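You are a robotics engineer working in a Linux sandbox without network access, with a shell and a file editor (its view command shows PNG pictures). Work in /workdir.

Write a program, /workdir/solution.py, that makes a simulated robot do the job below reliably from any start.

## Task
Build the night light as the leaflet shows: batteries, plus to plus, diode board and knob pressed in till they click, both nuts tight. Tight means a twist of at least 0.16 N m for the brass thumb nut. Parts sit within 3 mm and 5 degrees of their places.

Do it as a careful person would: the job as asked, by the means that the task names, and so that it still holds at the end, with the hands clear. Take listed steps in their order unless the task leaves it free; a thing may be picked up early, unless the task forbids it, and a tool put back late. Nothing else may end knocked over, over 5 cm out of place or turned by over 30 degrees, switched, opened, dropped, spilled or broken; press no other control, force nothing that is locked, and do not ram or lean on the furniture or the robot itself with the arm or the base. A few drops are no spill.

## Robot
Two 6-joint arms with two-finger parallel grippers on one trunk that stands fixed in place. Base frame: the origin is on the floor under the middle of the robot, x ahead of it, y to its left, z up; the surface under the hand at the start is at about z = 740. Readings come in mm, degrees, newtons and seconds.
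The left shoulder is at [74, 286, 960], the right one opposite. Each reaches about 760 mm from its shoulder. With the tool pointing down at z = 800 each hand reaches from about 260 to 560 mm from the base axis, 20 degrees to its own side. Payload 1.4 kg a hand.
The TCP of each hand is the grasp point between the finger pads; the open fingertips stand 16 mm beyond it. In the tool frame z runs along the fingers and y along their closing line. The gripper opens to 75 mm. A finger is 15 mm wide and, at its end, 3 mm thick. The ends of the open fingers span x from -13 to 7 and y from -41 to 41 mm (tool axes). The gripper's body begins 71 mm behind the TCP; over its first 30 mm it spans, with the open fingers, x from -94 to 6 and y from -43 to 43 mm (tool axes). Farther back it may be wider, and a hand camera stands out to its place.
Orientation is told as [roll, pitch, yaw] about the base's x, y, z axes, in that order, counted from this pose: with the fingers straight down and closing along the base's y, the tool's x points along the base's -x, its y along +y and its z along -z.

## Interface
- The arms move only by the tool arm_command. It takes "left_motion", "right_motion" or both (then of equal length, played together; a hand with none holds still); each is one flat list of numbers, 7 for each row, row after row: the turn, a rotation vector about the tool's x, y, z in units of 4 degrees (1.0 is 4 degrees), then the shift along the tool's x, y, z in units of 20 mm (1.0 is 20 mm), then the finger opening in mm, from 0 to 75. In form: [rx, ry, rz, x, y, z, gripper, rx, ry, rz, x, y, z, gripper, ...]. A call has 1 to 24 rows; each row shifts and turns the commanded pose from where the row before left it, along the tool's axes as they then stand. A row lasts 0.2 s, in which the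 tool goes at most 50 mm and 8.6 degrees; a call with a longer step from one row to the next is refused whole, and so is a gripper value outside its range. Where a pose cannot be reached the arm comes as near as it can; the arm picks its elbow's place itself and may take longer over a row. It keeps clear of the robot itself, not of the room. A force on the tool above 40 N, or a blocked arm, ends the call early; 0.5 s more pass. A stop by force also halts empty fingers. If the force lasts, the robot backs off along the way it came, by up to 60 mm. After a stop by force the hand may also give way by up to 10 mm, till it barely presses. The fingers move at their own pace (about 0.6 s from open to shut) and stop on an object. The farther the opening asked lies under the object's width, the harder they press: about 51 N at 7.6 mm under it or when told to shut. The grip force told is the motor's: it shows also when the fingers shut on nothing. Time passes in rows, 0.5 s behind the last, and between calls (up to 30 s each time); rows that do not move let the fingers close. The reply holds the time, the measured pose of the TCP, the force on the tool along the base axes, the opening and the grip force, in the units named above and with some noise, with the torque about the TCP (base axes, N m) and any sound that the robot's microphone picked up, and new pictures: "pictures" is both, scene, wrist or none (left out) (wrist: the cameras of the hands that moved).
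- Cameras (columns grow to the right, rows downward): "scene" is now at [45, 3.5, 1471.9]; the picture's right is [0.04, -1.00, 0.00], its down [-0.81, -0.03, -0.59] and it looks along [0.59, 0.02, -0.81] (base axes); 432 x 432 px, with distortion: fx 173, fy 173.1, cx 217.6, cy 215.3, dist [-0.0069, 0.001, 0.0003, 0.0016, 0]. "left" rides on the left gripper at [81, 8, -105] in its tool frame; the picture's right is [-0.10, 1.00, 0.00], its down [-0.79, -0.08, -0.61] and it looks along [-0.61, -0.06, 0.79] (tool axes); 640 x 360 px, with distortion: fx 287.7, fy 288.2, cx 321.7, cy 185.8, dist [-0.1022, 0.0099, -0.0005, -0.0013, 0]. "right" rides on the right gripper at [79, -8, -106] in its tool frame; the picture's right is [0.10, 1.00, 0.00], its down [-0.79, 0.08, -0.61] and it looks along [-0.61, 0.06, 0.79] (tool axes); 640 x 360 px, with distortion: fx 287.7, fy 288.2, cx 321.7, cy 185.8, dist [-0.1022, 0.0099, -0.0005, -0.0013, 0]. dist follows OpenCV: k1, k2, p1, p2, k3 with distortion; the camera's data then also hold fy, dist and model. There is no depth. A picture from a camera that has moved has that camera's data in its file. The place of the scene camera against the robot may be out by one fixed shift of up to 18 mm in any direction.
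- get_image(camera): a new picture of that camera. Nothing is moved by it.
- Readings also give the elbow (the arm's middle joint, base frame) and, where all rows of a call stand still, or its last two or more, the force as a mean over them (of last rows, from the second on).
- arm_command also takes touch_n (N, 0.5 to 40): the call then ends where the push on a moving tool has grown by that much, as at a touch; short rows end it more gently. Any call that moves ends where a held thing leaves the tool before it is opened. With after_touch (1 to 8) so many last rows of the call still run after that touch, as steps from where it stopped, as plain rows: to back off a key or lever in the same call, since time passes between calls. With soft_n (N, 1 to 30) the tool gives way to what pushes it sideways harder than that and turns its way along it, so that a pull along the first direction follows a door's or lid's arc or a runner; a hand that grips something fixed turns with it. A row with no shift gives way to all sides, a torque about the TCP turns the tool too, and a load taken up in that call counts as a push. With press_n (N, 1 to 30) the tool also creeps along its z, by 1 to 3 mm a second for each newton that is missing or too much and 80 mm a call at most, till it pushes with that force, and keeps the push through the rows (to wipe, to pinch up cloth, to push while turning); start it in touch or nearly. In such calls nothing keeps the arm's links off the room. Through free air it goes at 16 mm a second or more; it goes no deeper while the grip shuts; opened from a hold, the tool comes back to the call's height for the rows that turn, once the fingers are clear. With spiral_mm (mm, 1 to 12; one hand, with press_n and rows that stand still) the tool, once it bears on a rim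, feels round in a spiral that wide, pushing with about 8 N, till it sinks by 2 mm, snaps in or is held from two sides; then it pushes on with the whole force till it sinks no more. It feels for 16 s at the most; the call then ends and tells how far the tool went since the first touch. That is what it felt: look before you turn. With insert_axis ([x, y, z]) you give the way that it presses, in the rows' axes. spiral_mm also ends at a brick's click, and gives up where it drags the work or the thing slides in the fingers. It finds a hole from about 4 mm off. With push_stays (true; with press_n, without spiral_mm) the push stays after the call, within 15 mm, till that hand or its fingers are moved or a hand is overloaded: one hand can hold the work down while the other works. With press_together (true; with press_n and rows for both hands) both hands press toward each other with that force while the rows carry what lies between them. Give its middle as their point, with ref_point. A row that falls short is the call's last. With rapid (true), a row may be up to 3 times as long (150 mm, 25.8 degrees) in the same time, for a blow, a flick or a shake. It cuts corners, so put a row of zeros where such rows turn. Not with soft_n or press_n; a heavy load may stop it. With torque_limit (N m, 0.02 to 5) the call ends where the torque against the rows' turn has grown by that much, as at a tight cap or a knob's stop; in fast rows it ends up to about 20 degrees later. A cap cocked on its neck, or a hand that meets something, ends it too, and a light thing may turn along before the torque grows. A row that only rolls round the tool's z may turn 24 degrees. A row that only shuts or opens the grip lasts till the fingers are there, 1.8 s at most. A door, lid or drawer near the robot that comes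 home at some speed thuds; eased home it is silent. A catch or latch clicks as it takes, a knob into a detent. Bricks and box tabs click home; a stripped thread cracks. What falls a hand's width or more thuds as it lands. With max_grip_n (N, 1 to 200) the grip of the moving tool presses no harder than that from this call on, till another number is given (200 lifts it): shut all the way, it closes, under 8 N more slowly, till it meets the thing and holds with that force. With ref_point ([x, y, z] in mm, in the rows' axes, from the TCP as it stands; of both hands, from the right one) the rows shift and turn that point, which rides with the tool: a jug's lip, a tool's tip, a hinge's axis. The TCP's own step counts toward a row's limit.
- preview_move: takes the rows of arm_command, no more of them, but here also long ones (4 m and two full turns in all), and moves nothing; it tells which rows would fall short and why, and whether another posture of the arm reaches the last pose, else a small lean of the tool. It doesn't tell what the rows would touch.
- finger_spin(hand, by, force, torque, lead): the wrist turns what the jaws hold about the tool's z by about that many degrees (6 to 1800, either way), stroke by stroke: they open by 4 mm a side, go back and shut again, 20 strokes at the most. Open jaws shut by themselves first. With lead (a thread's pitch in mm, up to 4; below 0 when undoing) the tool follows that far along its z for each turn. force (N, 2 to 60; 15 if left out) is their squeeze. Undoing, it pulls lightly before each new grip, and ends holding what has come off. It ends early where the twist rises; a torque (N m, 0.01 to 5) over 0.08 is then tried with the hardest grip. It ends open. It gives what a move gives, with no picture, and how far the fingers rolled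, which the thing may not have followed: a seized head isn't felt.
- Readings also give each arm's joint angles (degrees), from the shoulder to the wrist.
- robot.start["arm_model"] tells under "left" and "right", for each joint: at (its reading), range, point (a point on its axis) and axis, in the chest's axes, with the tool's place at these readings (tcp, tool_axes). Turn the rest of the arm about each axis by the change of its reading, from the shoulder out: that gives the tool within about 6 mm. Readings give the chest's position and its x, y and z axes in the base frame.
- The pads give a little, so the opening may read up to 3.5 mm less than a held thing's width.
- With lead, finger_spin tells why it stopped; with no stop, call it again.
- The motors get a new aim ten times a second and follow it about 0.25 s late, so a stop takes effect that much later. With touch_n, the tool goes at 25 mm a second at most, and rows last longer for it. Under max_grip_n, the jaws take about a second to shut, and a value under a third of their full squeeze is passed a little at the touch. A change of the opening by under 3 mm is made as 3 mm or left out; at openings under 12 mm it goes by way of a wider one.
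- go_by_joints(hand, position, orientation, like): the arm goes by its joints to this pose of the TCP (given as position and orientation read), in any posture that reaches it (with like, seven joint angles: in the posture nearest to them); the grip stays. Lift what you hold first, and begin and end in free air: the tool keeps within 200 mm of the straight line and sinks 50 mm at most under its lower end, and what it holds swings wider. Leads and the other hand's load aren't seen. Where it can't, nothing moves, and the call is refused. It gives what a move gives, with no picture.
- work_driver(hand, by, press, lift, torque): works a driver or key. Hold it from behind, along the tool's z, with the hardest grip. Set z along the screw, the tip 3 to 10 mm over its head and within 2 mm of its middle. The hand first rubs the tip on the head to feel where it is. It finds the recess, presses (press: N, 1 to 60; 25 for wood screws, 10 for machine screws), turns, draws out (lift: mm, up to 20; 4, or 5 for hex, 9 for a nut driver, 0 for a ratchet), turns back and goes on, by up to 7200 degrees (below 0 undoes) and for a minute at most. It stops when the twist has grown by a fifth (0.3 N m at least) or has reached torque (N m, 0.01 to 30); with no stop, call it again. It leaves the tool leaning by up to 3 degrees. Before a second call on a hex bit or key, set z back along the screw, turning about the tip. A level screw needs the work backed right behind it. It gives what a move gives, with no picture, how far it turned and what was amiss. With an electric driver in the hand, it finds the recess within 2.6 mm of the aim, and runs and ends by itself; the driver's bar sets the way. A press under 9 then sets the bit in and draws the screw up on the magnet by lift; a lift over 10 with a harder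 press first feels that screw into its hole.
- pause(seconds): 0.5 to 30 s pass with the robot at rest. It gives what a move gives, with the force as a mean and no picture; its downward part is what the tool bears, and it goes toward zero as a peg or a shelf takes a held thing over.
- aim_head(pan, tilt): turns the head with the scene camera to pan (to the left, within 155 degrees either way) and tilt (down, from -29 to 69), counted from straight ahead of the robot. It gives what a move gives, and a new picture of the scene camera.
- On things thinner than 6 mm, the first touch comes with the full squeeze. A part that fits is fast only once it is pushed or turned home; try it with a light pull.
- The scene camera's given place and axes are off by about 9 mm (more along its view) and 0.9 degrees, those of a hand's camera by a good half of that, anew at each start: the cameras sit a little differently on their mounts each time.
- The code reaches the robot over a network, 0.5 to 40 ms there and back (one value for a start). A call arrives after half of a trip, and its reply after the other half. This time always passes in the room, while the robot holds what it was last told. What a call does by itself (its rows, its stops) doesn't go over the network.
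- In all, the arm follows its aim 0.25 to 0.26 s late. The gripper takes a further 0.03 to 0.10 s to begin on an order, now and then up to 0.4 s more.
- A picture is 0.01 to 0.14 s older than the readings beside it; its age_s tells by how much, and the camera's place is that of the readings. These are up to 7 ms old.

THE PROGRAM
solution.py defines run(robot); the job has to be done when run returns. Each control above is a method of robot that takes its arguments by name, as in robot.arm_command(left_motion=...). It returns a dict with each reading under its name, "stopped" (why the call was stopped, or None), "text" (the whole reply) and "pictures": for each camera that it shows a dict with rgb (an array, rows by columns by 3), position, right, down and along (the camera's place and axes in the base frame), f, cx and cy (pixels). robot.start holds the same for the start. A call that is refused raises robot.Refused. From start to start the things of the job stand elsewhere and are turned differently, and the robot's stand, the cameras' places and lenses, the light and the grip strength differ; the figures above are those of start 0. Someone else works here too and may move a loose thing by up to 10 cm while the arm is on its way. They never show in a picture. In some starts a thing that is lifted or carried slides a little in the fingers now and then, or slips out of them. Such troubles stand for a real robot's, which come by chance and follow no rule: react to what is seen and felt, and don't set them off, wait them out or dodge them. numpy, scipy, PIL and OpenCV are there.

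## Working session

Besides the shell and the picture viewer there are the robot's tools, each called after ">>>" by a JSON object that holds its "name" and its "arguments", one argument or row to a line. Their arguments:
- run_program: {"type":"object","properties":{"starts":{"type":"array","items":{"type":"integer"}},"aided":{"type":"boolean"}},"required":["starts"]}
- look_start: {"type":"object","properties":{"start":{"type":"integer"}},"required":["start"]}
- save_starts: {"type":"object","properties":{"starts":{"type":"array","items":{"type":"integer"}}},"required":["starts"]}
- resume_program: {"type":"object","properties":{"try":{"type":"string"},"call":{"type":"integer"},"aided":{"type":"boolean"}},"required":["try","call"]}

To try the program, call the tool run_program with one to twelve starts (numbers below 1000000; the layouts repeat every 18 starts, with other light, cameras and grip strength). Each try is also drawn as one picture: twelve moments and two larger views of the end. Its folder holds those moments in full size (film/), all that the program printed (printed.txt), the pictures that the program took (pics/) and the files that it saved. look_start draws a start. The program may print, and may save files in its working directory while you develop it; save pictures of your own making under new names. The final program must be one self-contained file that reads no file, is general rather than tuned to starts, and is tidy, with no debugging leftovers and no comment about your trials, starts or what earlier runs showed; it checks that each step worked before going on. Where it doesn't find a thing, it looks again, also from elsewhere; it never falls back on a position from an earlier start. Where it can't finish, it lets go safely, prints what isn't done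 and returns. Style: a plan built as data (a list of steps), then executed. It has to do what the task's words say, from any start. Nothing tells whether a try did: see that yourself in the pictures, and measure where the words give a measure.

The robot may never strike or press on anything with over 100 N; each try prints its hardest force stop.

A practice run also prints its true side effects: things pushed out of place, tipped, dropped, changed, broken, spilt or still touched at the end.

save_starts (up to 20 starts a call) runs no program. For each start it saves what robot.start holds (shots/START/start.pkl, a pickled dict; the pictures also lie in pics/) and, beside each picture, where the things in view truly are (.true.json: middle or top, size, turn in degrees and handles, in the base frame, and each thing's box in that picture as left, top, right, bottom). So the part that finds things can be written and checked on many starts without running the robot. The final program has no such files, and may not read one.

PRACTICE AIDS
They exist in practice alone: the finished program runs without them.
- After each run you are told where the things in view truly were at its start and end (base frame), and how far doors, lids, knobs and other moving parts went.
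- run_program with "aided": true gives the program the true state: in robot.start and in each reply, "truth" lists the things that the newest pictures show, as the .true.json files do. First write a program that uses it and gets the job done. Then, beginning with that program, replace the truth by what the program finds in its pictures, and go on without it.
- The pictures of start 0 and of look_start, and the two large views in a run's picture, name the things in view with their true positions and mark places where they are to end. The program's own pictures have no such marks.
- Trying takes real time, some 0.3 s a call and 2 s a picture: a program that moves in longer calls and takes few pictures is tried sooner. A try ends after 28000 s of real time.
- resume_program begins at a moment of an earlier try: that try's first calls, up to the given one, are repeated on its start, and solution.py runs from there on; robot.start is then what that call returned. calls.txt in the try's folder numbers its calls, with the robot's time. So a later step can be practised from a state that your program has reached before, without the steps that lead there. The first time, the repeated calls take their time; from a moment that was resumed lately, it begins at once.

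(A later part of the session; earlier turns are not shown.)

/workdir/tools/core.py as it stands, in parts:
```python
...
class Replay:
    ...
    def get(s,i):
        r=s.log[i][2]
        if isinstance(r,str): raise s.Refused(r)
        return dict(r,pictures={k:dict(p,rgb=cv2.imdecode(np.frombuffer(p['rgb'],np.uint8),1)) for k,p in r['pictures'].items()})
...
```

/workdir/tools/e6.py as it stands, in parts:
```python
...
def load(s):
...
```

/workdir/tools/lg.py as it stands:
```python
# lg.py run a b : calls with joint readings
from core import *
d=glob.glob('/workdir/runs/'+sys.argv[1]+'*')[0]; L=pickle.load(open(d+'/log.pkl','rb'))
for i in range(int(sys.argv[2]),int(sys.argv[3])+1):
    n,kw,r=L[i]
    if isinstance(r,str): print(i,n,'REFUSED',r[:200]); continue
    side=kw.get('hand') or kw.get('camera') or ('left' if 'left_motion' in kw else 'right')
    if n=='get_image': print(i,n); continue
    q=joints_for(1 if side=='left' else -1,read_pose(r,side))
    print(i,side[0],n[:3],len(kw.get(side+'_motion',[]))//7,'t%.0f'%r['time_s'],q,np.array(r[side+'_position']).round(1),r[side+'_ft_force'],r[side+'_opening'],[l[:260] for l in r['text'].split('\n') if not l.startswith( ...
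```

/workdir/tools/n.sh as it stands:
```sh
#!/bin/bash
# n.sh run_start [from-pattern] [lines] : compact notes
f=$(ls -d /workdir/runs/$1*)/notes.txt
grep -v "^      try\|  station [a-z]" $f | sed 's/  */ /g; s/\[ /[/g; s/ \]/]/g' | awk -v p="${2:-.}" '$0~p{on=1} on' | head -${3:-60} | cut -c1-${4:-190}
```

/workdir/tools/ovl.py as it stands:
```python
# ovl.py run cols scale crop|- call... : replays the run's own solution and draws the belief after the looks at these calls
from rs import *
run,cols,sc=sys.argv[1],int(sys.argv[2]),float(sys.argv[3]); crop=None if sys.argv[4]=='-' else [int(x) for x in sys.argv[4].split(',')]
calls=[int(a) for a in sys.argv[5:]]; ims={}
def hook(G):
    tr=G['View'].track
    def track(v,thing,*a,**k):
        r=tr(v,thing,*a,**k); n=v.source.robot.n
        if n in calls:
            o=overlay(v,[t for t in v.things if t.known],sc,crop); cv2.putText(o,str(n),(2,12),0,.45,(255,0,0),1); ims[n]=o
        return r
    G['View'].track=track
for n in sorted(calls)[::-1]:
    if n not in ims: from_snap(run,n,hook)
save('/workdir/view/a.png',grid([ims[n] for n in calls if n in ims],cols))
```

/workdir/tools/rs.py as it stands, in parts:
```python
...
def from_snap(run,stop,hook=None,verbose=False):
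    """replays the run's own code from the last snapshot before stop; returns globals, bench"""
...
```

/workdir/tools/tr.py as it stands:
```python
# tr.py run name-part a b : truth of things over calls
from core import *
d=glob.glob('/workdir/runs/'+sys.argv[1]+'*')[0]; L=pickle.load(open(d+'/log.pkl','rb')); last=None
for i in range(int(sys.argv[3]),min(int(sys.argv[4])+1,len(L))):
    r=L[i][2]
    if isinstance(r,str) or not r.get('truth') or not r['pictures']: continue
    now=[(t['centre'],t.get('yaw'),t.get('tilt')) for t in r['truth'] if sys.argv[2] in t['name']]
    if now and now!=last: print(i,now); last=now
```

```bash
cd /workdir; tools/n.sh 037_start82 "== second battery, plus to plus try 0" 400 210 | grep -v "^ \[[0-9]*[lr]\] \|steer\|rubbed\|sunk" | sed -n 30,75p; python3 tools/ovl.py 037_start82 3 2 160,60,420,300 110 111 118 120 141 144 158 175 220 2>&1 | tail -3; python3 tools/lg.py 037_start82 144 154 | cut -c1-200
```

```text
 side True slide [-7.86 0. 2.65 0. 0.19 0.] before [0.12 0.03 -0.15 0.06 0.09 0.16]
 hover [-1.1 2.8 17.25] 6.948854952219449 [44. 49. 77. 36. 74. -48.] [-0.07 -0.39 -0.05 -0.21 -0.07 0.15]
 landed [0.18 0.71] [0.37 0.91 10.] -0.301475935825124 TRUE [-66.2 -10.85 35.] yaw 0.0 tilt 3 base [414.0, 0.0, 769.0] -89.0
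 hover [-1.76 1.21 17.65] 7.352998383064005 [44. 49. 77. 37. 73. -48.] [-0.07 -0.39 -0.05 -0.21 -0.07 0.15]
 landed [0.16 -0.71] [-0.12 -0.82 9.93] -0.3665639745837552 TRUE [-66.23 -12.85 35.] yaw 1.0 tilt 3 base [414.0, 0.0, 769.0] -89.0
 hover [0.73 0.85 13.39] 3.0916906515064966 [45. 50. 76. 37. 76. -47.] [-0.07 -0.38 -0.25 -0.16 -0.12 0.15]
 landed [1.83 0.04] [0.9 0.33 11.] 0.6959019725743474 TRUE [-65.22 -11.86 36.] yaw 1.0 tilt 2 base [414.0, 0.0, 769.0] -89.0
 post 0.1322234836877719 [297.84 210.54 839.03 -17.88 -17.88 29.52]
 side False slide [0. 0. 0. 0. 0. 0.] before [8.6 -0.08 -3.82 0.05 0.38 0.12]
 hover [-2.87 2.04 16.55] 6.254584029666717 [45. 49. 77. 37. 76. -48.] [-0.07 -0.43 -0.21 -0.03 -0.06 0.15]
 landed [-1.28 -0.01] [-2.1 -0.01 10.09] -0.20928737655879104 TRUE [-64.22 -11.88 36.] yaw 1.0 tilt 2 base [414.0, 0.0, 769.0] -89.0
 hover [-0.76 1.33 16.02] 5.72414491954612 [45. 49. 77. 37. 76. -48.] [-0.07 -0.43 -0.11 -0.23 -0.06 0.15]
 landed [0.39 -0.01] [0.9 -1.01 7.93] -2.370028382825467 TRUE [-61.24 -12.93 33.] yaw 1.0 tilt 1 base [414.0, 0.0, 769.0] -89.0
 press 4 [0.9, -0.4, 2.2] [399.16 46.44 785.42] ['stops so far: 1']
 press 8 [1.0, 0.5, 7.0] [398.81 46.45 783.34] ['stops so far: 1']
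 press 12 [1.3, 0.5, 13.8] [398.12 46.36 781.] ['stops so far: 1']
 press 17 [-2.6, -1.6, 18.9] [397.33 45.98 780.12] ['stops so far: 1']
 press 22 [-1.3, -2.2, 24.7] [395.82 44.83 778.51] ['stops so far: 1']
 press 27 [0.1, -0.4, 29.0] [393.28 42.43 772.32] ['stops so far: 1']
 press 31 [-0.1, -0.5, 5.3] [397.95 47.01 781.07] ['stops so far: 2', 'stopped in row 3 (right hand): the arm was blocked (hand on something outside); the commanded pose is now the measured one']
TROUBLE call 339: the battery does not find its way into its place
== second battery, plus to plus try 1 call 339 t 486
 station 93 [413.15 0.22 743.14 0. 0.01 -88.35] 57.6 66.6
 battery: left cost 3.6 final True gap 8.0 tool [-17.17 0. 14.18 0. -20. 0.] goal [399.87 61.86 768.35 0. 0.01 -88.35]
 grasp err [-0.29 -0.56 -0.27 -0.16 -0.16 0.3]
 in hand [0.23 0.05 0.07 0.14 0.09 0.2] 13.1 [-0.8, -0.2, -2.4]
 hover [1.64 2.55 16.47] 6.167875044902189 [31. 36. 100. 34. 73. -55.] [-0.01 -0.35 0.03 -0.33 0.04 0.04]
 landed [0. 0.] [-0.6 -0.44 8.69] -1.6115920262951704 TRUE [-62.49 -12.83 33.] yaw 1.0 tilt 3 base [412.0, -3.0, 769.0] -88.0
 press 4 [-1.9, 0.7, 4.0] [395.97 77.64 789.82] ['stops so far: 2']
 press 8 [0.5, 1.4, 8.0] [395.75 77.89 787.48] ['stops so far: 2']
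 press 12 [0.1, 0.2, 11.4] [395.63 78.34 783.03] ['heard: snap', 'stops so far: 2']
 left [0.25 -0.44 0.41] 0.1738880617130323 TRUE [-62.49 -12.83 26.] yaw 1.0 tilt 1 base [412.0, -3.0, 769.0] -88.0
== diode board try 0 call 378 t 540
 station 129 [411.76 -1.54 743.02 0. -0. -87.21] 56.7 65.7
 diode board: right cost 1.2 final True gap 8.0 tool [-10.5 0. 18.8 0. 0. 0.] goal [413.7 -41.49 757.57 -0. -0. 92.79]
 grasp err [0.92 0.77 0.26 -0.01 0.08 0.15]
 in hand [-0.84 0.14 -0.04 0.27 -0.28 -0.13] 41.6 [-0.5, -0.2, -3.3]
 hover [-1.41 1.77 14.27] 5.769825583282863 [41. 51. 75. 53. 92. -55.] [-0.1 -0.32 -0.29 0.02 0.17 -0.04]
 landed [0. 0.] [0.35 -0.23 1.62] -6.882787744573466 TRUE [40.01 -0.4 22.] yaw 1.0 tilt 1 base [412.0, -3.0, 769.0] -88.0
 press 4 [-0.9, -0.3, 3.5] [414.03 -53.41 777.95] ['stops so far: 2']
 press 8 [-2.0, -1.7, 7.6] [413.74 -53.17 776.93] ['stops so far: 2']
 press 12 [-0.9, -0.2, 12.2] [413.51 -53.42 774.91] ['heard: snap', 'stops so far: 2']
 left [0. 0. -0.] 0.0 TRUE [40.01 -0.4 20.] yaw 1.0 tilt 0 base [412.0, -3.0, 769.0] -88.0
== walnut frame try 0 call 421 t 595
 station 129 [411.02 -2.87 743.09 0. -0.01 -87.32] 54.8 63.8
 walnut frame: left cost 1.4 final True gap 8.0 tool [-53.5 0. 18.3 0. 0. 0.] goal [411.02 -2.87 757.64 0. -0.01 -87.32]
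144 get_image
145 r arm 4 t253 [ 44.56  50.94  74.9   38.26  75.78 -46.44] [406.6  55.2 789.5] [0.5, 1.4, 3.4] 13.1 
146 r arm 4 t254 [ 44.6   51.54  74.88  37.69  75.63 -46.49] [406.5  56.3 785. ] [-0.6, -0.3, 6.6] 13.1 
147 r arm 4 t256 [ 44.66  51.79  74.99  37.54  75.72 -46.49] [405.8  55.9 782.5] [-2.4, -0.6, 12.2] 13.1 
148 r arm 4 t257 [ 44.76  51.84  75.09  37.58  75.68 -46.45] [404.4  55.9 781.6] [-1.0, 0.0, 20.3] 13.1 
149 r arm 4 t258 [ 44.77  52.03  75.16  37.96  75.65 -46.52] [402.5  54.2 779.5] [-2.4, -2.2, 25.8] 13.1 
150 r arm 4 t260 [ 44.78  52.76  75.18  38.22  75.69 -46.48] [399.9  51.7 773.2] [-1.5, -1.7, 29.2] 13.1 
151 r arm 4 t261 [ 44.78  51.8   74.52  37.8   75.48 -46.5 ] [405.7  58.3 784.5] [-0.7, -0.5, 6.7] 13.1 ['stops so far: 1', 'stopped in row 3 (right hand): the arm was blocked (hand on something outsi
152 r arm 2 t262 [ 44.65  51.76  74.45  37.84  75.4  -46.52] [406.6  57.9 785.1] [-0.3, 0.4, 3.6] 13.1 ['stops so far: 1']
153 r arm 5 t263 [ 44.54  51.62  73.99  39.43  75.48 -46.6 ] [405.   54.6 787.5] [-0.1, 1.1, -5.9] 13.1 ['stops so far: 1']
154 r go_ 0 t264 [ 44.5   51.54  73.95  39.56  75.32 -46.64] [404.9  54.6 788.3] [-0.6, 2.4, -7.0] 13.1 ['stops so far: 1']
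```

View /workdir/view/a.png

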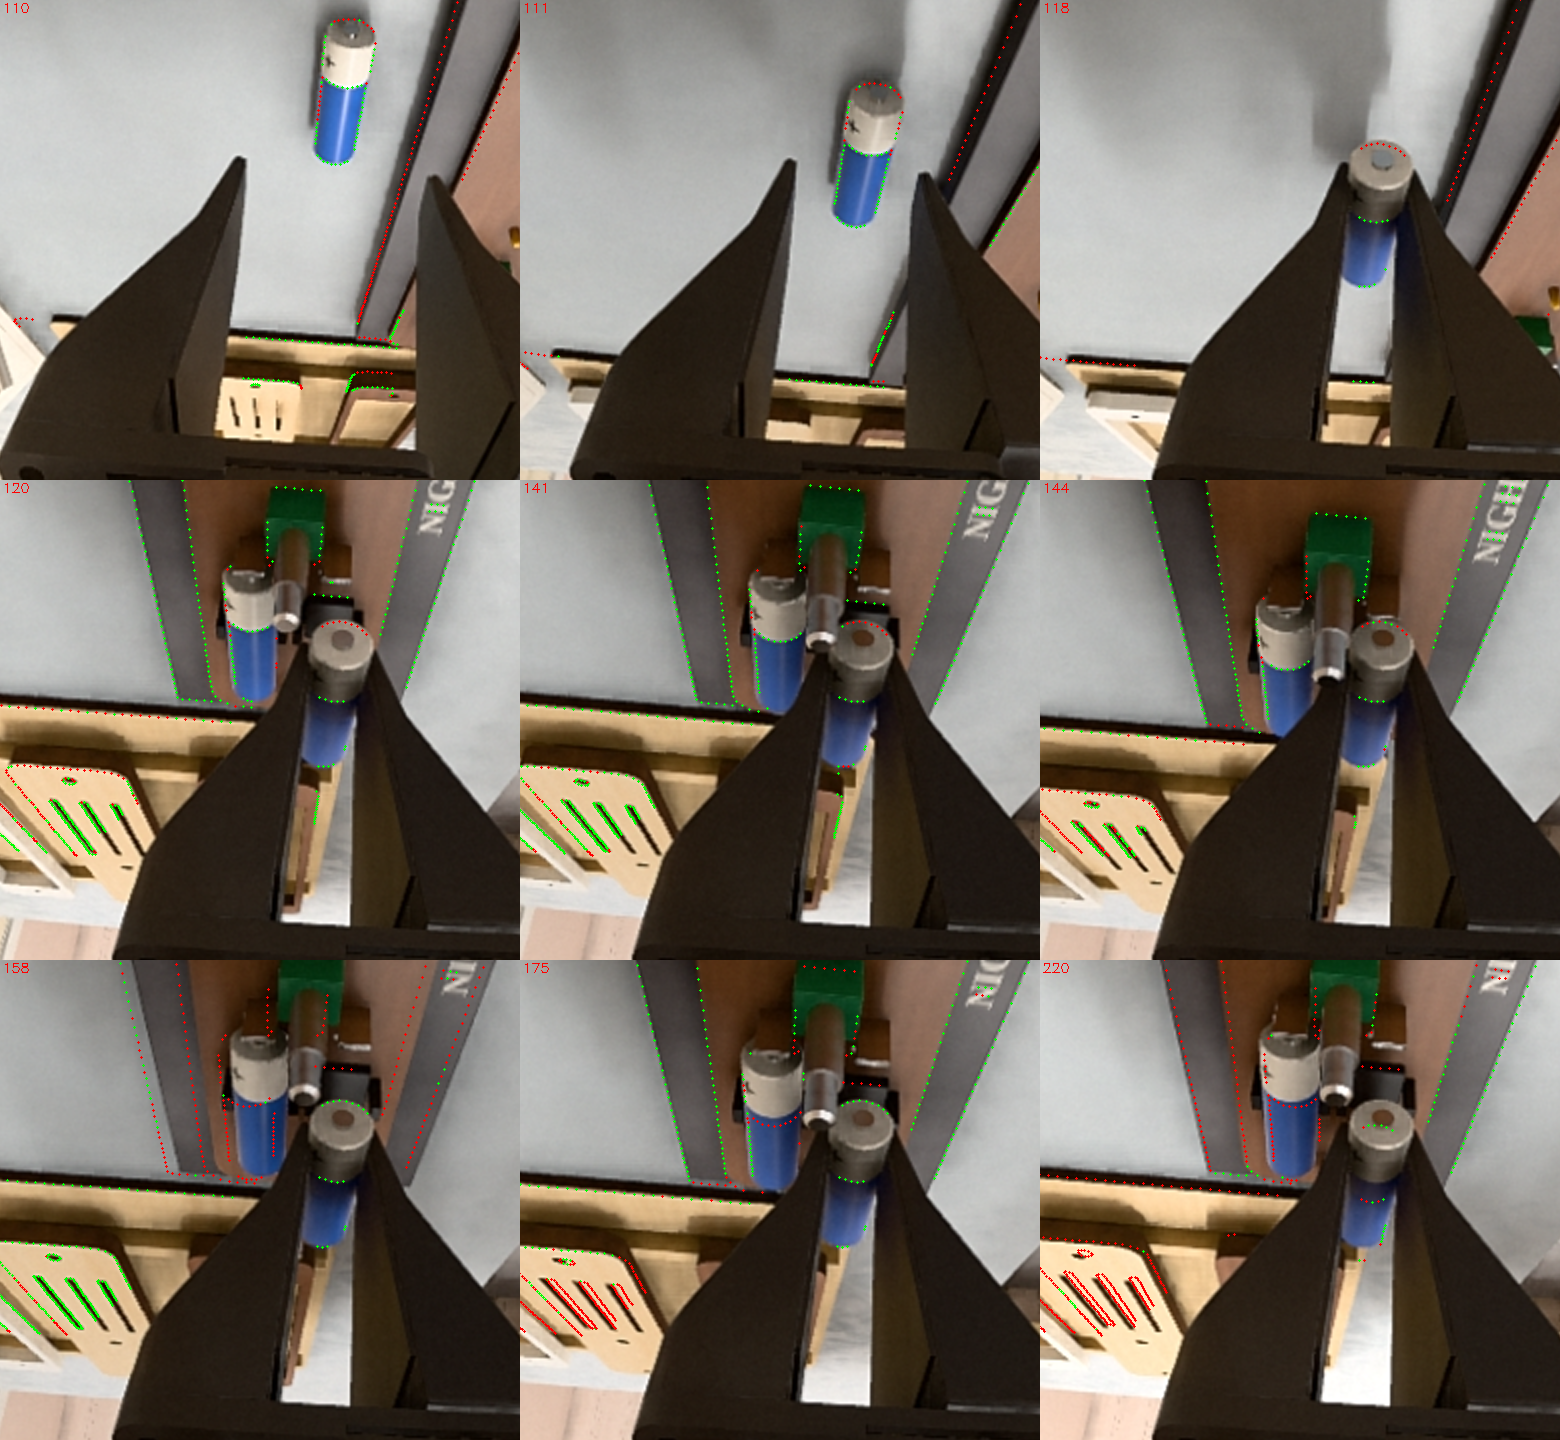

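```bash
cd /workdir; tools/n.sh 037_start88 "== orange pane try 0" 400 200 | grep -v "^ \[[0-9]*[lr]\] .* True\|steer\|rubbed\|sunk" | head -90
```

```text
== orange pane try 0 call 607 t 1036
 station 205 [368.32 50. 743. 0. 0. -90.] 31.0 39.7
 orange pane: right cost 0.0 final True gap 8.0 tool [-1.5 0. 55.78 0. -0. 180.] goal [355.42 13.02 770.12 0.04 -0.08 -88.46]
 grasp err [1.16 0.35 0.23 -0.16 -0.07 0.18]
 in hand [-2.19 -0.04 -0.86 0.23 0.08 0.32] 3.2 [0.5, -0.2, -2.6]
 hover [-2.51 1.79 27.01] 6.290978327498806 [50. 43. 73. 60. 88. -41.] [-0.08 -0.46 -0.12 -0.09 0.04 -0.08]
 landed [0. 0.] [-0.66 0.1 13.61] -7.113508437084761 TRUE [41.73 -15.73 71.] yaw 1.0 tilt 3 base [370.0, 54.0, 769.0] -89.0
 post 0.22533656724444764 [282.98 176.76 883.95 0. -0. 15.]
 hover [-2.09 0.85 24.39] 3.66608169059225 [50. 43. 74. 59. 88. -41.] [-0.08 -0.45 -0.61 0.19 0.04 -0.08]
 landed [-0.14 -0.1] [-0.75 -0.03 9.27] -11.453590773799192 TRUE [40.73 -15.71 66.] yaw 1.0 tilt 4 base [370.0, 54.0, 769.0] -89.0
TROUBLE call 649: the right arm has stopped short: out of reach
== orange pane try 1 call 649 t 1092
 hover [-2.7 1.97 27.73] 7.010350561713494 [50. 43. 74. 59. 88. -41.] [-0.08 -0.53 -0.32 -0.01 0.04 -0.08]
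 landed [0. 0.] [-0.61 -0.1 9.52] -11.202576734323543 TRUE [40.73 -15.71 66.] yaw 1.0 tilt 4 base [370.0, 54.0, 769.0] -89.0
 lowered [-0.33 0.64 -0.21] [-3.3, -4.0, -0.5]
 down [0.15 0.62 -0.13 -0.21 0.61 -0.33]
 left [-0.09 -0.1 -0.04] 0.23329840108545646 TRUE [39.73 -15.7 56.] yaw 0.0 tilt 0 base [370.0, 54.0, 769.0] -89.0
== green pane try 0 call 684 t 1127
 green pane: right cost 6.0 final False gap 8.0 tool [-1.5 -2.55 95.1 0. -14.12 179.45] goal [561.46 -307.35 745.99 -0.44 -0.01 -90.17]
 grasp err [1.29 -1.16 -0.95 0.06 0.03 0.14]
 found pane board True [474.36 -242.77 739.98 -0. -0. -92.46] [584. 3.]
 green pane: right cost 6.1 final True gap 8.0 tool [1.35 -0. 81.93 15.69 -0. 179.32] goal [371.41 14.13 770.18 0.05 -0.09 -88.7]
 grasp err [-0.17 1.18 2.86 -0.3 -0.01 -0.01]
 in hand [0.5 0.03 -2.65 0.21 -0.2 -0.15] 3.0 [-6.5, -0.4, -0.6]
 hover [-2.61 1.76 27.27] 6.5498584394675845 [45. 37. 78. 54. 81. -44.] [-0.24 -0.58 -0.06 -0.22 -0.1 -0.2]
 landed [0. 0.] [-1.19 -0.03 12.82] -7.902972543455007 TRUE [42.01 0.27 87.] yaw 1.0 tilt 3 base [370.0, 54.0, 769.0] -89.0
 lowered [-0.92 1.03 -0.42] [-3.8, -3.5, -1.0]
 down [0.4 0.73 0.51 0.24 0.74 -0.46]
 left [-0.11 0.11 0.05] 0.020629251401454482 TRUE [40.01 0.3 74.] yaw 0.0 tilt 0 base [370.0, 54.0, 769.0] -89.0
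== blue pane try 0 call 739 t 1219
 blue pane: right cost 12.9 final True gap 8.0 tool [14.85 -0. 106.73 46.59 -0. 173.87] goal [387.48 14.64 770.21 0.05 -0.1 -88.68]
TROUBLE call 743: the right arm does not reach that far
== blue pane try 1 call 743 t 1228
 blue pane: right cost 6.5 final False gap 8.0 tool [1.5 -3.67 128.88 13. -0. -0.] goal [533.65 -180.86 746.21 -2.45 2.01 -91.5]
 grasp err [0.32 -1.03 -0.29 0.08 -0.07 -0.12]
 found pane board True [470.53 -243.71 739.99 -0.01 -0.02 -91.63] [645. 0.]
 blue pane: right cost 6.3 final False gap 8.0 tool [4.31 -2.47 129.54 8.98 9.98 0.79] goal [528.57 -180.35 746.22 -2.46 1.96 -90.66]
 grasp err [0.72 0.94 -2.12 -0.09 -0.03 0.07]
 found pane board True [470.56 -243.6 739.99 -0.02 -0.02 -91.61] [645. 1.]
 blue pane: right cost 17.4 final True gap 8.0 tool [14.85 -0. 106.73 46.59 -0. 173.87] goal [387.52 14.61 770.28 0.05 -0.09 -88.68]
 grasp err [0.26 -1.2 -0.69 0.31 -0.01 -0.4]
 in hand [-0.4 -0.15 0.69 0.02 0.5 0.04] 3.1 [-7.2, -1.0, -1.0]
 hover [-2. 1.2 25.76] 5.036670610349006 [36. 25. 94. 39. 63. -49.] [0.01 -0.51 0.35 -0.52 -0.02 -0.15]
 landed [0. 0.] [-1.38 -0.6 10.21] -10.516945498560744 TRUE [43.29 16.25 101.] yaw 0.0 tilt 4 base [370.0, 54.0, 769.0] -89.0
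 lowered [-1.5 -1.64 0.04] [-3.8, -2.2, 1.5]
 down [-0.52 2.29 1.43 -0.22 2.3 0.51]
 left [-3.01 -0.48 9.56] 5.0924981079138 TRUE [39.29 16.32 91.] yaw 0.0 tilt 0 base [370.0, 54.0, 769.0] -89.0
TROUBLE call 820: the blue pane does not stand in its slot
== blue pane try 2 call 820 t 1348
 blue pane: left cost 2.4 final True gap 8.0 tool [-9.35 0. 106.41 0. -10. 0.] goal [387.32 14.33 770.33 0.05 -0.1 -88.6]
 grasp err [-0.78 0.3 -0.2 -0.07 -0.22 0.13]
 in hand [0.38 -0.16 -0.12 -0.08 0.79 -0.27] 3.1 [0.4, 0.6, -2.0]
 hover [2.45 1.42 25.65] 4.927509149094476 [39. 31. 82. 55. 77. -48.] [-0.17 -0.37 -0.06 -0.24 -0.1 -0.14]
 landed [0. 0.] [1.61 0.01 8.22] -12.506610106797211 TRUE [35.29 16.39 98.] yaw 0.0 tilt 4 base [370.0, 54.0, 769.0] -89.0
 lowered [1.17 0.86 0.62] [-2.5, 3.0, -0.1]
 down [-0.07 -1.19 0.01 0.04 -1.18 1.17]
 left [0.03 0.08 -0.03] 0.25413237044939313 TRUE [39.29 16.32 91.] yaw 0.0 tilt 0 base [370.0, 54.0, 769.0] -89.0
cpu 245.563570517
```

```bash
cd /workdir; tools/n.sh 037_start76 "== blue pane try 0" 400 200 | grep -v "steer\|rubbed\|sunk" | head -30; echo; tools/n.sh 037_start72 "== green pane try 0" 400 200 | grep -v "steer\|rubbed\|sunk" | head -30
```

```text
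== blue pane try 0 call 658 t 1071
 blue pane: right cost 5.2 final True gap 8.0 tool [-9.35 0. 106.41 0. -10. 0.] goal [313.05 116.2 769.63 -0.21 0.14 89.79]
 [663r] pane board True 1.00/159/1.6 slip 0 
 [663r] blue pane True 0.95/82/2.8 slip 0 
 [664r] pane board True 1.00/128/1.4 slip 0 
 [664r] blue pane True 0.96/81/2.8 slip 0 
 grasp err [0.22 5.77 -7.63 -1.48 0.3 0.23]
TROUBLE call 667: the fingers do not get down to the blue pane
== blue pane try 1 call 667 t 1092
 found blue pane True [535.11 -124.93 746.03 -0.43 -0.23 -83.79] [242. 23.]
 blue pane: right cost 9.7 final True gap 8.0 tool [-9.35 0. 106.41 0. -10. 0.] goal [312.87 116.12 769.62 -0.21 0.15 89.81]
 [679r] pane board True 1.00/159/1.6 slip 0 
 [679r] blue pane True 1.00/86/1.4 slip 0 
 [680r] pane board True 1.00/130/2.1 slip 0 
 [680r] blue pane True 0.92/78/2.2 slip 0 
 grasp err [0.24 -1.19 0.05 0.53 -0.16 -0.39]
 [686r] pane board True 1.00/133/1.0 slip 0 
 [686r] blue pane True 1.00/70/1.1 slip 0 
 in hand [-1.11 0.03 -1.23 -0.15 0.77 0.24] 3.1 [-5.2, -1.8, -1.1]
 [689r] base True 0.91/225/0.7 slip 0 
 [689r] blue pane True 0.93/66/1.3 slip 0 
 [693r] base True 0.91/223/0.9 slip 0 
 [693r] blue pane True 0.93/66/0.8 slip 0 
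 [695r] base True 0.91/231/1.5 slip 0 
 [695r] blue pane True 0.96/68/0.8 slip 0 
 [701r] base True 0.93/182/2.1 slip 0 
 [701r] blue pane True 0.99/70/0.9 slip 0 
 [706r] base True 0.91/230/1.7 slip 0 
 [706r] blue pane True 0.90/64/0.5 slip 0 
 hover [2.7 -1.41 28.09] 7.364796215630349 [59. 41. 64. 57. 81. -27.] [0.07 -0.34 -0.45 -0.01 0.06 0.05]

== green pane try 0 call 583 t 972
 green pane: right cost 6.5 final False gap 8.0 tool [-1.5 -3.67 94.88 0. -20.38 178.84] goal [561.41 -356.99 746.04 -0.3 0.23 -89.9]
 [586r] pane board True 0.99/178/1.4 slip 0 
 [586r] green pane True 0.87/72/4.0 slip 0.25 
 [587r] pane board True 1.00/110/0.6 slip 0 
 [587r] green pane True 0.85/64/1.6 slip 0 
 grasp err [-0.05 -2.02 -1.64 0.35 -0.01 0.12]
 found pane board True [472.46 -290.14 739.99 -0.02 0. -92.83] [549. 4.]
 green pane: right cost 3.8 final True gap 8.0 tool [-1.5 0. 80.98 0. -0. 180.] goal [411.86 -4.8 769.87 0. 0.03 149.81]
 [607r] pane board True 1.00/178/1.6 slip 0 
 [607r] green pane True 0.98/81/3.1 slip 0.25 
TROUBLE call 607: the right arm does not reach that far
== green pane try 1 call 607 t 1020
 green pane: right cost 11.8 final True gap 8.0 tool [-1.5 0. 80.98 0. -0. 180.] goal [411.88 -4.81 769.88 0.01 0.03 149.81]
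 [610r] pane board True 1.00/166/1.4 slip 0 
 [610r] green pane True 1.00/106/1.1 slip 0 
 [611r] pane board True 1.00/145/0.9 slip 0 
 [611r] green pane True 1.00/88/1.0 slip 0 
 grasp err [1.11 -0.01 0.85 -0.07 0.04 0.08]
 [617r] pane board True 1.00/162/0.9 slip 0 
 [617r] green pane True 1.00/57/0.7 slip 0 
 in hand [-1.15 0.01 0.81 -0.31 0.48 -0.02] 3.1 [-6.1, 0.1, -1.4]
 [620r] base True 0.95/378/1.1 slip 0 
 [620r] green pane True 1.00/57/0.6 slip 0 
 [622r] base True 0.98/403/1.6 slip 0 
 [622r] green pane True 1.00/57/0.5 slip 0 
 [625r] base True 0.95/338/3.4 slip 0 
 [625r] green pane True 1.00/57/0.4 slip 0 
 [627r] base True 0.98/379/2.9 slip 0 
 [627r] green pane True 1.00/57/0.4 slip 0 
```

```bash
cd /workdir; python3 tools/lg.py 037_start76 662 668 | cut -c1-200; python3 tools/tr.py 037_start76 "pane parts" 0 700;  python3 tools/tr.py 037_start76 "blue acr" 0 700; python3 tools/lg.py 037_start88 646 651 | cut -c1-260; python3 - <<'E'
import pickle,glob
L=pickle.load(open(glob.glob('/workdir/runs/037_start88*')[0]+'/log.pkl','rb'))
print(L[649][2]['text'][:900])
E
```

```text
662 r arm 24 t1086 [ 19.92  56.08  43.38  79.23  98.26 107.08] [ 532.6 -109.9  882. ] [-5.6, -1.6, -1.5] 45.1 
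663 r arm 3 t1087 [ 19.92  56.08  43.36  79.26  98.26 107.08] [ 532.6 -109.9  882.1] [-5.4, -2.6, -1.1] 45.1 
664 r arm 7 t1089 [ 19.92  54.99  47.81  74.91  98.54 106.84] [ 534.6 -110.   871.7] [6.1, 2.5, 0.8] 20.0 
665 r arm 4 t1090 [ 19.93  55.45  49.88  72.02  98.21 106.53] [ 536.5 -108.1  859. ] [0.2, 1.2, 0.4] 20.0 
666 r arm 2 t1091 [ 19.91  55.54  50.74  72.36  98.34 106.47] [ 531.6 -110.4  854. ] [2.8, 0.5, 0.9] 20.0 
667 r arm 2 t1092 [ 19.91  55.1   49.17  71.98  98.33 106.47] [ 540.3 -107.3  865.5] [-3.4, -2.9, -1.0] 20.0 
668 r arm 13 t1095 [ 19.91  57.21  33.52  77.81  98.37 106.53] [569.8 -96.7 922.5] [-8.2, -3.0, -2.1] 20.0 
0 [([446.0, -202.0, 750.0], -84.0, 0)]
0 [([533.0, -126.0, 810.0], -84.0, 0)]
686 [([533.0, -126.0, 838.0], -84.0, 0)]
689 [([312.0, 112.0, 872.0], 91.0, 4)]
693 [([312.0, 114.0, 861.0], 89.0, 4)]
695 [([314.0, 116.0, 861.0], 90.0, 4)]
646 r arm 18 t1086 [ 49.73  44.67  74.18  58.4   88.13 -41.11] [354.3  11.1 839.6] [-0.9, -1.1, 1.0] 3.2 
647 r arm 18 t1090 [ 49.67  45.35  74.14  57.96  88.05 -41.08] [354.8  11.4 834.7] [-1.0, -1.7, 0.8] 3.2 
648 get_image
649 r arm 5 t1092 [ 50.04  46.21  72.83  59.08  88.51 -40.63] [353.8  12.8 834.3] [-2.6, -4.8, -1.1] 3.2 
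650 l arm 9 t1094 [ 20.98   3.73 112.81  62.78  88.26  36.8 ] [282.9 180.9 927.8] [0.5, -0.3, -2.4] 42.4 
651 r arm 9 t1096 [ 50.19  45.3   63.47  70.21  88.73 -40.5 ] [354.3  14.2 882.2] [0.4, 1.0, -2.5] 3.2 
time_s: 1091.5
left_position: [284.2, 178.5, 882.3]
left_orientation: [-2.0, 0.2, 15.6]
left_ft_force: [0.4, 0.7, 2.1]
left_torque: [0.06, -0.01, -0.03]
left_opening: 42.4
left_grip_force: 0.2
left_joint angles: [21.4, 7.0, 0.0, 120.0, 51.9, 88.3, 37.0]
left_elbow: [109.0, 281.1, 1222.1]
right_position: [353.8, 12.8, 834.3]
right_orientation: [-0.1, -2.4, 90.7]
right_ft_force: [-2.6, -4.8, -1.1]
right_torque: [0.07, -0.01, 0.01]
right_opening: 3.2
right_grip_force: 53.9
right_joint angles: [50.0, 46.2, 0.0, 72.9, 59.1, 88.5, -40.6]
right_elbow: [195.0, -138.9, 1143.1]
right hand out of reach, approached as far as the arm can: row 3 (row 3: the arm would meet the other arm; short by 4.0 mm and 1.0 degrees)
right joints allow a turn about the tool's z of: [160.0, -70.0]
chest position: [-0.1, 0.0, 960.1]
chest axes: [[1.0, 0.0, 0.0], [0.0, 1.0, 0.0], [0.0, 0.0, 1.0]]
head pan, tilt: [1.5, 
```

```bash
cd /workdir; tools/n.sh 037_start85 "== white frame try 0" 40 200 | grep -v "^ \[[0-9]*[lr]\] base True" ; python3 tools/lg.py 037_start85 286 303 | cut -c1-200; tools/n.sh 037_start82 "== white frame try 0" 32 200; python3 tools/lg.py 037_start82 492 497 | cut -c1-200
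```

```text
== white frame try 0 call 286 t 437
 station 203 [427.7 -50. 743. 0. 0. -60.] 53.9 61.6
 white frame: left cost 7.2 final True gap 8.0 tool [-83.5 0. 18.3 0. 0. 0.] goal [452.54 -37.43 767.57 0.01 0. -66.36]
 [288l] white frame True 0.86/203/4.4 slip 0 
 [289l] white frame True 0.99/163/3.0 slip 0 
 steer 2 miss 15.55 [0. 0. 0. 3.47 0.18 0.]
TROUBLE call 291: the fingers do not come round the white frame
== white frame try 1 call 291 t 454
 station 203 [352.7 -50. 743. 0. 0. -90.] 56.2 62.8
 white frame: left cost 9.5 final True gap 8.0 tool [-44.17 0. 19.68 0. -20. 0.] goal [452.46 -37.41 767.56 0.01 0. -66.38]
 [294l] white frame True 0.90/304/4.4 slip 0 
 [295l] white frame True 0.92/318/2.6 slip 0 
 steer 0 miss 1.06 [0. 0. 0. -0.02 0.32 0.]
 grasp err [-1.05 1.69 -0.07 -0.02 -0.17 0.04]
TROUBLE call 298: the left arm does not reach that far
== white frame try 2 call 298 t 473
 [302l] white frame True 0.45/147/4.8 slip 0.25 
 [307l] white frame True 0.94/282/1.6 slip 0 
 station 199 [427.7 -50. 743. 0. 0. -60.] 49.0 55.8
 white frame: left cost 2.3 final True gap 8.0 tool [68.5 0. 18.3 0. -0. 180.] goal [452.62 -37.6 767.56 -0. -0.02 113.6]
 [310l] white frame True 0.88/246/1.2 slip 0 
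 [311l] white frame True 0.91/223/1.0 slip 0 
 steer 0 miss 0.51 [0. 0. 0. -0.09 -0.1 0.]
 grasp err [-0.46 0.85 0.35 -0.34 -0.15 0.]
 [315l] white frame True 0.61/105/0.8 slip 0 
 in hand [0.1 0.02 0.11 0.35 0.19 0.38] 57.0 [-0.5, -0.3, -2.9]
 [318l] white frame True 1.00/174/1.0 slip 0 
 [320l] white frame True 1.00/175/1.0 slip 0 
 steer 5 miss 1.00 [0. 0.61 0. -0.19 0.15 -0.02]
 [326l] white frame True 1.00/175/1.0 slip 0 
 steer 3 miss 0.47 [0. 0.13 0. -0.1 -0.03 -0.01]
 [332l] white frame True 1.00/175/1.0 slip 0 
 steer 0 miss 0.20 [0. 0.41 0. -0.04 -0.01 -0.05]
 hover [0.87 0.45 30.91] 3.464947990021642 [40. 56. 59. 62. 90. -26.] [-0.12 -0.41 0.51 -0.66 -0.01 0.1]
 sunk [-1.17 -0.4 24.66] -2.7918995093867807 [-1.1, 0.8, 0.6]
 sunk [-0.81 -0.63 24.35] -3.095800519604836 [0.9, -0.4, 1.3]
286 l arm 5 t437 [ 40.56  57.63  60.5   60.03  90.31 -26.73] [419.7  19.4 797.4] [-0.1, -0.1, -1.8] 66.0 ['stops so far: 1']
287 l go_ 0 t445 [ 40.54  57.54  60.13  60.27  90.31 -26.75] [420.7  18.7 799.6] [-0.9, 0.7, -1.4] 66.0 ['stops so far: 1']
288 l arm 20 t450 [ -4.12  74.09  26.06  76.99  91.31 -87.88] [591.1 386.1 809.2] [-5.0, 0.0, 0.1] 73.9 ['stops so far: 1']
289 l arm 8 t452 [ -3.44  75.97  29.84  72.92  90.66 -87.26] [587.7 377.7 775.2] [6.2, 0.6, 1.8] 73.9 ['stops so far: 1']
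290 l arm 2 t454 [ -3.48  74.74  27.73  73.04  90.51 -87.31] [599.8 378.3 795.8] [-4.8, 0.0, 0.4] 73.9 ['stops so far: 1']
291 l arm 2 t454 [ -3.59  73.57  26.29  73.22  89.82 -87.35] [608.  377.9 812.9] [-5.1, 0.3, 0.3] 73.9 ['stops so far: 1']
292 l arm 7 t456 [ -3.59  68.19  28.15  72.94  89.78 -87.41] [614.2 378.2 854. ] [4.0, -0.1, 0.2] 73.9 ['stops so far: 1']
293 l go_ 0 t463 [ -3.61  67.71  27.97  72.5   89.73 -87.4 ] [617.5 378.4 859.8] [-1.9, 0.1, 0.0] 73.9 ['stops so far: 1']
294 l arm 9 t466 [ -5.74  74.13  25.27  77.32  70.16 -90.06] [598.3 339.  806.4] [-1.5, 0.1, 0.6] 73.9 ['stops so far: 1']
295 l arm 7 t468 [ -5.87  75.15  25.09  75.68  70.42 -89.08] [602.3 341.4 798.3] [-0.3, -0.1, 1.1] 73.9 ['stops so far: 1']
296 l arm 9 t471 [ -5.73  76.12  27.93  72.07  70.61 -89.11] [603.1 340.7 777.1] [5.2, 0.2, -1.1] 73.9 ['stops so far: 1']
297 l arm 2 t472 [ -5.72  74.51  27.43  71.66  70.47 -89.2 ] [611.9 341.1 794.5] [-5.7, -0.5, 0.3] 57.0 ['stops so far: 1']
298 l arm 2 t473 [ -5.71  74.72  26.79  72.09  70.47 -89.19] [612.1 341.  795.5] [-5.8, -0.5, 0.1] 57.0 ['stops so far: 1']
299 l arm 8 t475 [ -5.77  74.52  22.04  76.21  70.44 -89.25] [613.6 341.6 818.5] [-4.2, -0.9, 0.0] 57.0 ['stops so far: 1']
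300 l go_ 0 t476 [ -5.68  74.95  21.17  76.52  70.45 -89.12] [614.4 340.9 818.6] [-0.4, 0.9, 0.6] 57.0 ['stops so far: 1']
301 l arm 24 t482 [ -5.02  25.25 111.56  39.92  69.97 -88.14] [416.6 315.6 816.2] [0.1, 0.0, 0.4] 57.0 ['stops so far: 1']
302 l arm 5 t483 [ -5.01  25.24 111.66  39.2   69.97 -88.2 ] [419.1 315.8 816.1] [-0.1, 0.0, 0.8] 57.0 ['stops so far: 1']
303 l arm 5 t485 [ -5.45  30.42 108.66  41.18  70.5  -89.66] [417.8 320.  796.4] [-3.2, -2.3, -1.0] 57.0 ['stops so far: 1']
== white frame try 0 call 468 t 665
 station 129 [411.04 -2.79 743.06 -0. -0.02 -87.46] 53.1 62.1
 white frame: left cost 16.8 final False gap 8.0 tool [-104.5 6.85 19.57 -23.51 -23.51 -87.75] goal [360.77 250. 740. 0. 0. 90.]
 [470l] white frame True 0.97/337/1.7 slip 0 
 [471l] white frame True 0.85/255/2.0 slip 0 
 steer 0 miss 1.32 [0. 0. 0. -0.12 -0.38 0.]
 grasp err [0.44 -0.23 -0.65 0. -0.05 0.04]
 [475l] white frame True 0.87/216/0.6 slip 0 
 in hand [-0.02 -0.08 1. -0.07 0.22 -0.07] 24.0 [5.1, -1.3, -1.2]
 [477l] white frame True 0.86/213/1.2 slip 0 
 [482l] white frame False 0.54/159/3.6 slip 0.25 
 found white frame True [358.91 249.59 740.66 -0.11 -0.14 90.88] [976. 215.]
 white frame: left cost 1.4 final True gap 8.0 tool [-53.5 0. 18.3 0. 0. 0.] goal [410.94 -2.71 767.59 -0. -0.02 -87.46]
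 [492l] white frame True 0.78/206/1.7 slip 0 
 [493l] white frame True 0.86/209/1.7 slip 0 
 steer 0 miss 0.44 [0. 0. 0. 0.04 0.12 0.]
 grasp err [0.28 -0.75 -11.95 0.39 0.41 -0.03]
TROUBLE call 496: the fingers do not get down to the white frame
== white frame try 1 call 496 t 717
 found white frame True [359.05 249.5 740.59 -0.08 -0.07 90.88] [958. 233.]
 station 109 [411. -2.78 742.99 -0. -0.02 -87.47] 38.6 47.6
 white frame: left cost 1.4 final True gap 8.0 tool [53.5 0. 18.3 0. -0. 180.] goal [411. -2.77 767.54 -0.02 0. 92.53]
 [508l] white frame True 0.93/260/2.3 slip 0.25 
 [509l] white frame True 0.86/211/2.9 slip 0 
 steer 2 miss 1.02 [0. 0. 0. 0.21 0.14 0.]
 grasp err [-0.06 -2.38 -3.81 0.65 0.14 -0.13]
 [517l] white frame True 0.68/121/2.6 slip 0 
 in hand [-0.57 -0.13 2.15 0.57 -1.91 0.68] 57.0 [-1.2, -0.3, -2.4]
 [519l] base True 0.89/265/1.2 slip 0 
 [519l] white frame True 0.95/183/1.9 slip 0.25 
 [522l] base True 0.93/252/1.1 slip 0 
 [522l] white frame True 0.99/190/1.1 slip 0 
492 l arm 6 t711 [ 11.5   23.46 120.71  39.48  90.37 101.64] [356.1 196.9 798. ] [0.5, 1.0, 1.5] 73.9 ['stops so far: 2']
493 l arm 5 t713 [ 11.03  27.23 121.95  33.51  90.2  100.85] [360.9 197.9 774.5] [-0.7, -0.4, 1.2] 73.9 ['stops so far: 2']
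494 l arm 4 t714 [ 10.75  28.04 122.47  32.08  89.68 101.35] [361.  198.  769.1] [-1.9, 1.7, 12.6] 73.6 ['stops so far: 2']
495 l arm 4 t716 [ 11.05  28.11 122.48  31.92  89.81 101.26] [360.8 196.7 768.6] [-3.2, 4.1, 19.0] 73.6 ['stops so far: 2']
496 l arm 4 t717 [ 11.1   28.1  122.56  31.75  89.82 101.3 ] [360.9 196.5 768.4] [-4.7, 4.6, 21.1] 73.3 ['stops so far: 2']
497 l arm 9 t720 [ 11.03  21.   118.94  42.02  89.61 101.22] [364.2 195.6 817.4] [-0.4, 0.7, -1.6] 73.9 ['stops so far: 2']
```

```bash
cd /workdir; python3 tools/ovl.py 037_start82 2 1.2 - 492 493 508 509 2>&1 | tail -3; cat > tools/y5.py <<'E'
# y5.py run a b : command - motors after each play
from rs import *
run,a,b=sys.argv[1],int(sys.argv[2]),int(sys.argv[3])
def hook(G):
    pl=G['Arm'].play
    def play(arm,commands,*x,**k):
        m0=arm.motors.copy()
        try: pl(arm,commands,*x,**k)
        finally:
            n=arm.robot.n
            if a<=n<=b: print(n,len(commands),'rapid' if k.get('rapid') else '','m',arm.motors[1:4].round(2),'moved',(arm.motors-m0)[1:4].round(2),'cmd-m',(arm.command-arm.motors)[1:4].round(2),'droop',arm.droop[1:4].round(2),'fr',arm.friction[1:4].round(2),file=sys.stderr)
    G['Arm'].play=play
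from_snap(run,b,hook)
E
python3 tools/y5.py 037_start85 286 299 2>&1; python3 tools/y5.py 037_start76 660 668 2>&1; python3 tools/y5.py 037_start78 200 208 2>&1
```

```text
288 20  m [74.13 25.98 77.04] moved [ 16.63 -34.22  16.83] cmd-m [1.1  0.45 0.28] droop [-0.12 -0.71  0.48] fr [1.57 0.89 1.23]
289 8  m [76.12 29.53 73.12] moved [ 1.99  3.55 -3.92] cmd-m [-0.05 -1.31 -0.34] droop [-0.29 -0.31  0.08] fr [1.52 0.77 1.11]
290 2 rapid m [74.77 27.67 73.08] moved [-1.35 -1.86 -0.04] cmd-m [0.66 1.15 0.46] droop [-0.69 -0.71  0.42] fr [1.4  0.65 1.01]
291 2 rapid m [73.71 26.01 73.4 ] moved [-1.06 -1.67  0.32] cmd-m [0.37 0.96 0.11] droop [-0.69 -0.71  0.42] fr [1.4  0.65 1.01]
292 6  m [68.34 27.84 73.12] moved [-5.37  1.83 -0.27] cmd-m [ 0.14 -2.54  0.7 ] droop [-0.69 -0.71  0.42] fr [1.4  0.65 1.01]
294 8  m [74.18 25.18 77.38] moved [ 6.48 -2.81  4.89] cmd-m [ 0.93 -1.39  1.37] droop [-0.69 -0.71  0.42] fr [1.4  0.65 1.01]
295 7  m [75.58 24.21 76.22] moved [ 1.41 -0.97 -1.16] cmd-m [-0.31  2.85 -2.37] droop [-0.58 -0.72  0.39] fr [1.43 0.65 1.  ]
296 9  m [76.22 27.72 72.21] moved [ 0.64  3.51 -4.  ] cmd-m [-3.41  3.01 -2.53] droop [-0.58 -0.32 -0.01] fr [1.43 0.77 1.12]
297 2  m [74.42 27.63 71.54] moved [-1.8  -0.09 -0.68] cmd-m [0.83 0.17 0.27] droop [-0.98  0.08 -0.41] fr [1.55 0.89 1.24]
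298 2  m [74.47 27.31 71.77] moved [ 0.05 -0.32  0.24] cmd-m [0.78 0.49 0.03] droop [-0.98  0.08 -0.41] fr [1.55 0.89 1.24]
299 8  m [74.36 22.38 76.01] moved [-0.11 -4.93  4.23] cmd-m [ 1.68 -1.32  1.15] droop [-0.98  0.08 -0.41] fr [1.55 0.89 1.24]
663 33  m [56.1 43.3 79.3] moved [2.72 6.31 2.67] cmd-m [ 1.02 -0.92  0.96] droop [-0.26 -0.07 -0.28] fr [1.73 1.2  1.53]
664 7  m [54.99 47.81 74.92] moved [-1.11  4.5  -4.38] cmd-m [-1.75 -0.24 -0.64] droop [-0.49  0.11 -0.43] fr [1.66 1.15 1.49]
665 4  m [55.5  49.8  72.09] moved [ 0.51  1.99 -2.83] cmd-m [ 1.37  1.2  -1.38] droop [-0.29 -0.29 -0.03] fr [1.6  1.03 1.37]
666 2  m [55.51 50.8  72.31] moved [0.01 1.   0.22] cmd-m [-0.27  0.51 -0.24] droop [-0.26 -0.06 -0.02] fr [1.61 1.1  1.37]
667 2  m [55.14 49.09 72.05] moved [-0.37 -1.71 -0.26] cmd-m [ 0.11 -0.24  0.24] droop [-0.26 -0.32 -0.02] fr [1.61 1.02 1.37]
668 13  m [57.14 33.67 77.7 ] moved [  2.   -15.42   5.65] cmd-m [ 1.95 -1.57  9.57] droop [-0.26  0.08 -0.02] fr [1.61 0.9  1.37]
202 23  m [66.68 35.11 74.73] moved [ 24.81 -53.59  26.13] cmd-m [ 1.61 -0.99  0.72] droop [-0.48 -0.1  -0.07] fr [1.43 0.99 1.15]
203 11  m [68.29 40.08 68.7 ] moved [ 1.62  4.98 -6.03] cmd-m [ 1.45  0.58 -1.32] droop [-0.15 -0.05 -0.25] fr [1.53 0.98 1.1 ]
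204 8  m [69.57 42.03 65.94] moved [ 1.28  1.95 -2.76] cmd-m [ 1.32  0.45 -1.65] droop [-0.11 -0.22 -0.24] fr [1.54 0.92 1.1 ]
205 6  m [69.4  39.99 65.2 ] moved [-0.18 -2.04 -0.75] cmd-m [-1.78  0.46 -1.08] droop [-0.17 -0.35 -0.4 ] fr [1.53 0.89 1.14]
206 8  m [69.46 41.3  66.03] moved [0.06 1.31 0.84] cmd-m [-0.23  1.02  0.61] droop [-0.17 -0.35 -0.4 ] fr [1.53 0.89 1.14]
207 2  m [69.46 41.27 66.24] moved [-0.   -0.03  0.2 ] cmd-m [-0.17 -0.08 -0.67] droop [-0.17 -0.11 -0.46] fr [1.53 0.96 1.12]
208 2  m [69.46 41.26 66.23] moved [ 0.   -0.01 -0.01] cmd-m [-0.17 -0.07 -0.66] droop [-0.17 -0.11 -0.46] fr [1.53 0.96 1.12]
```

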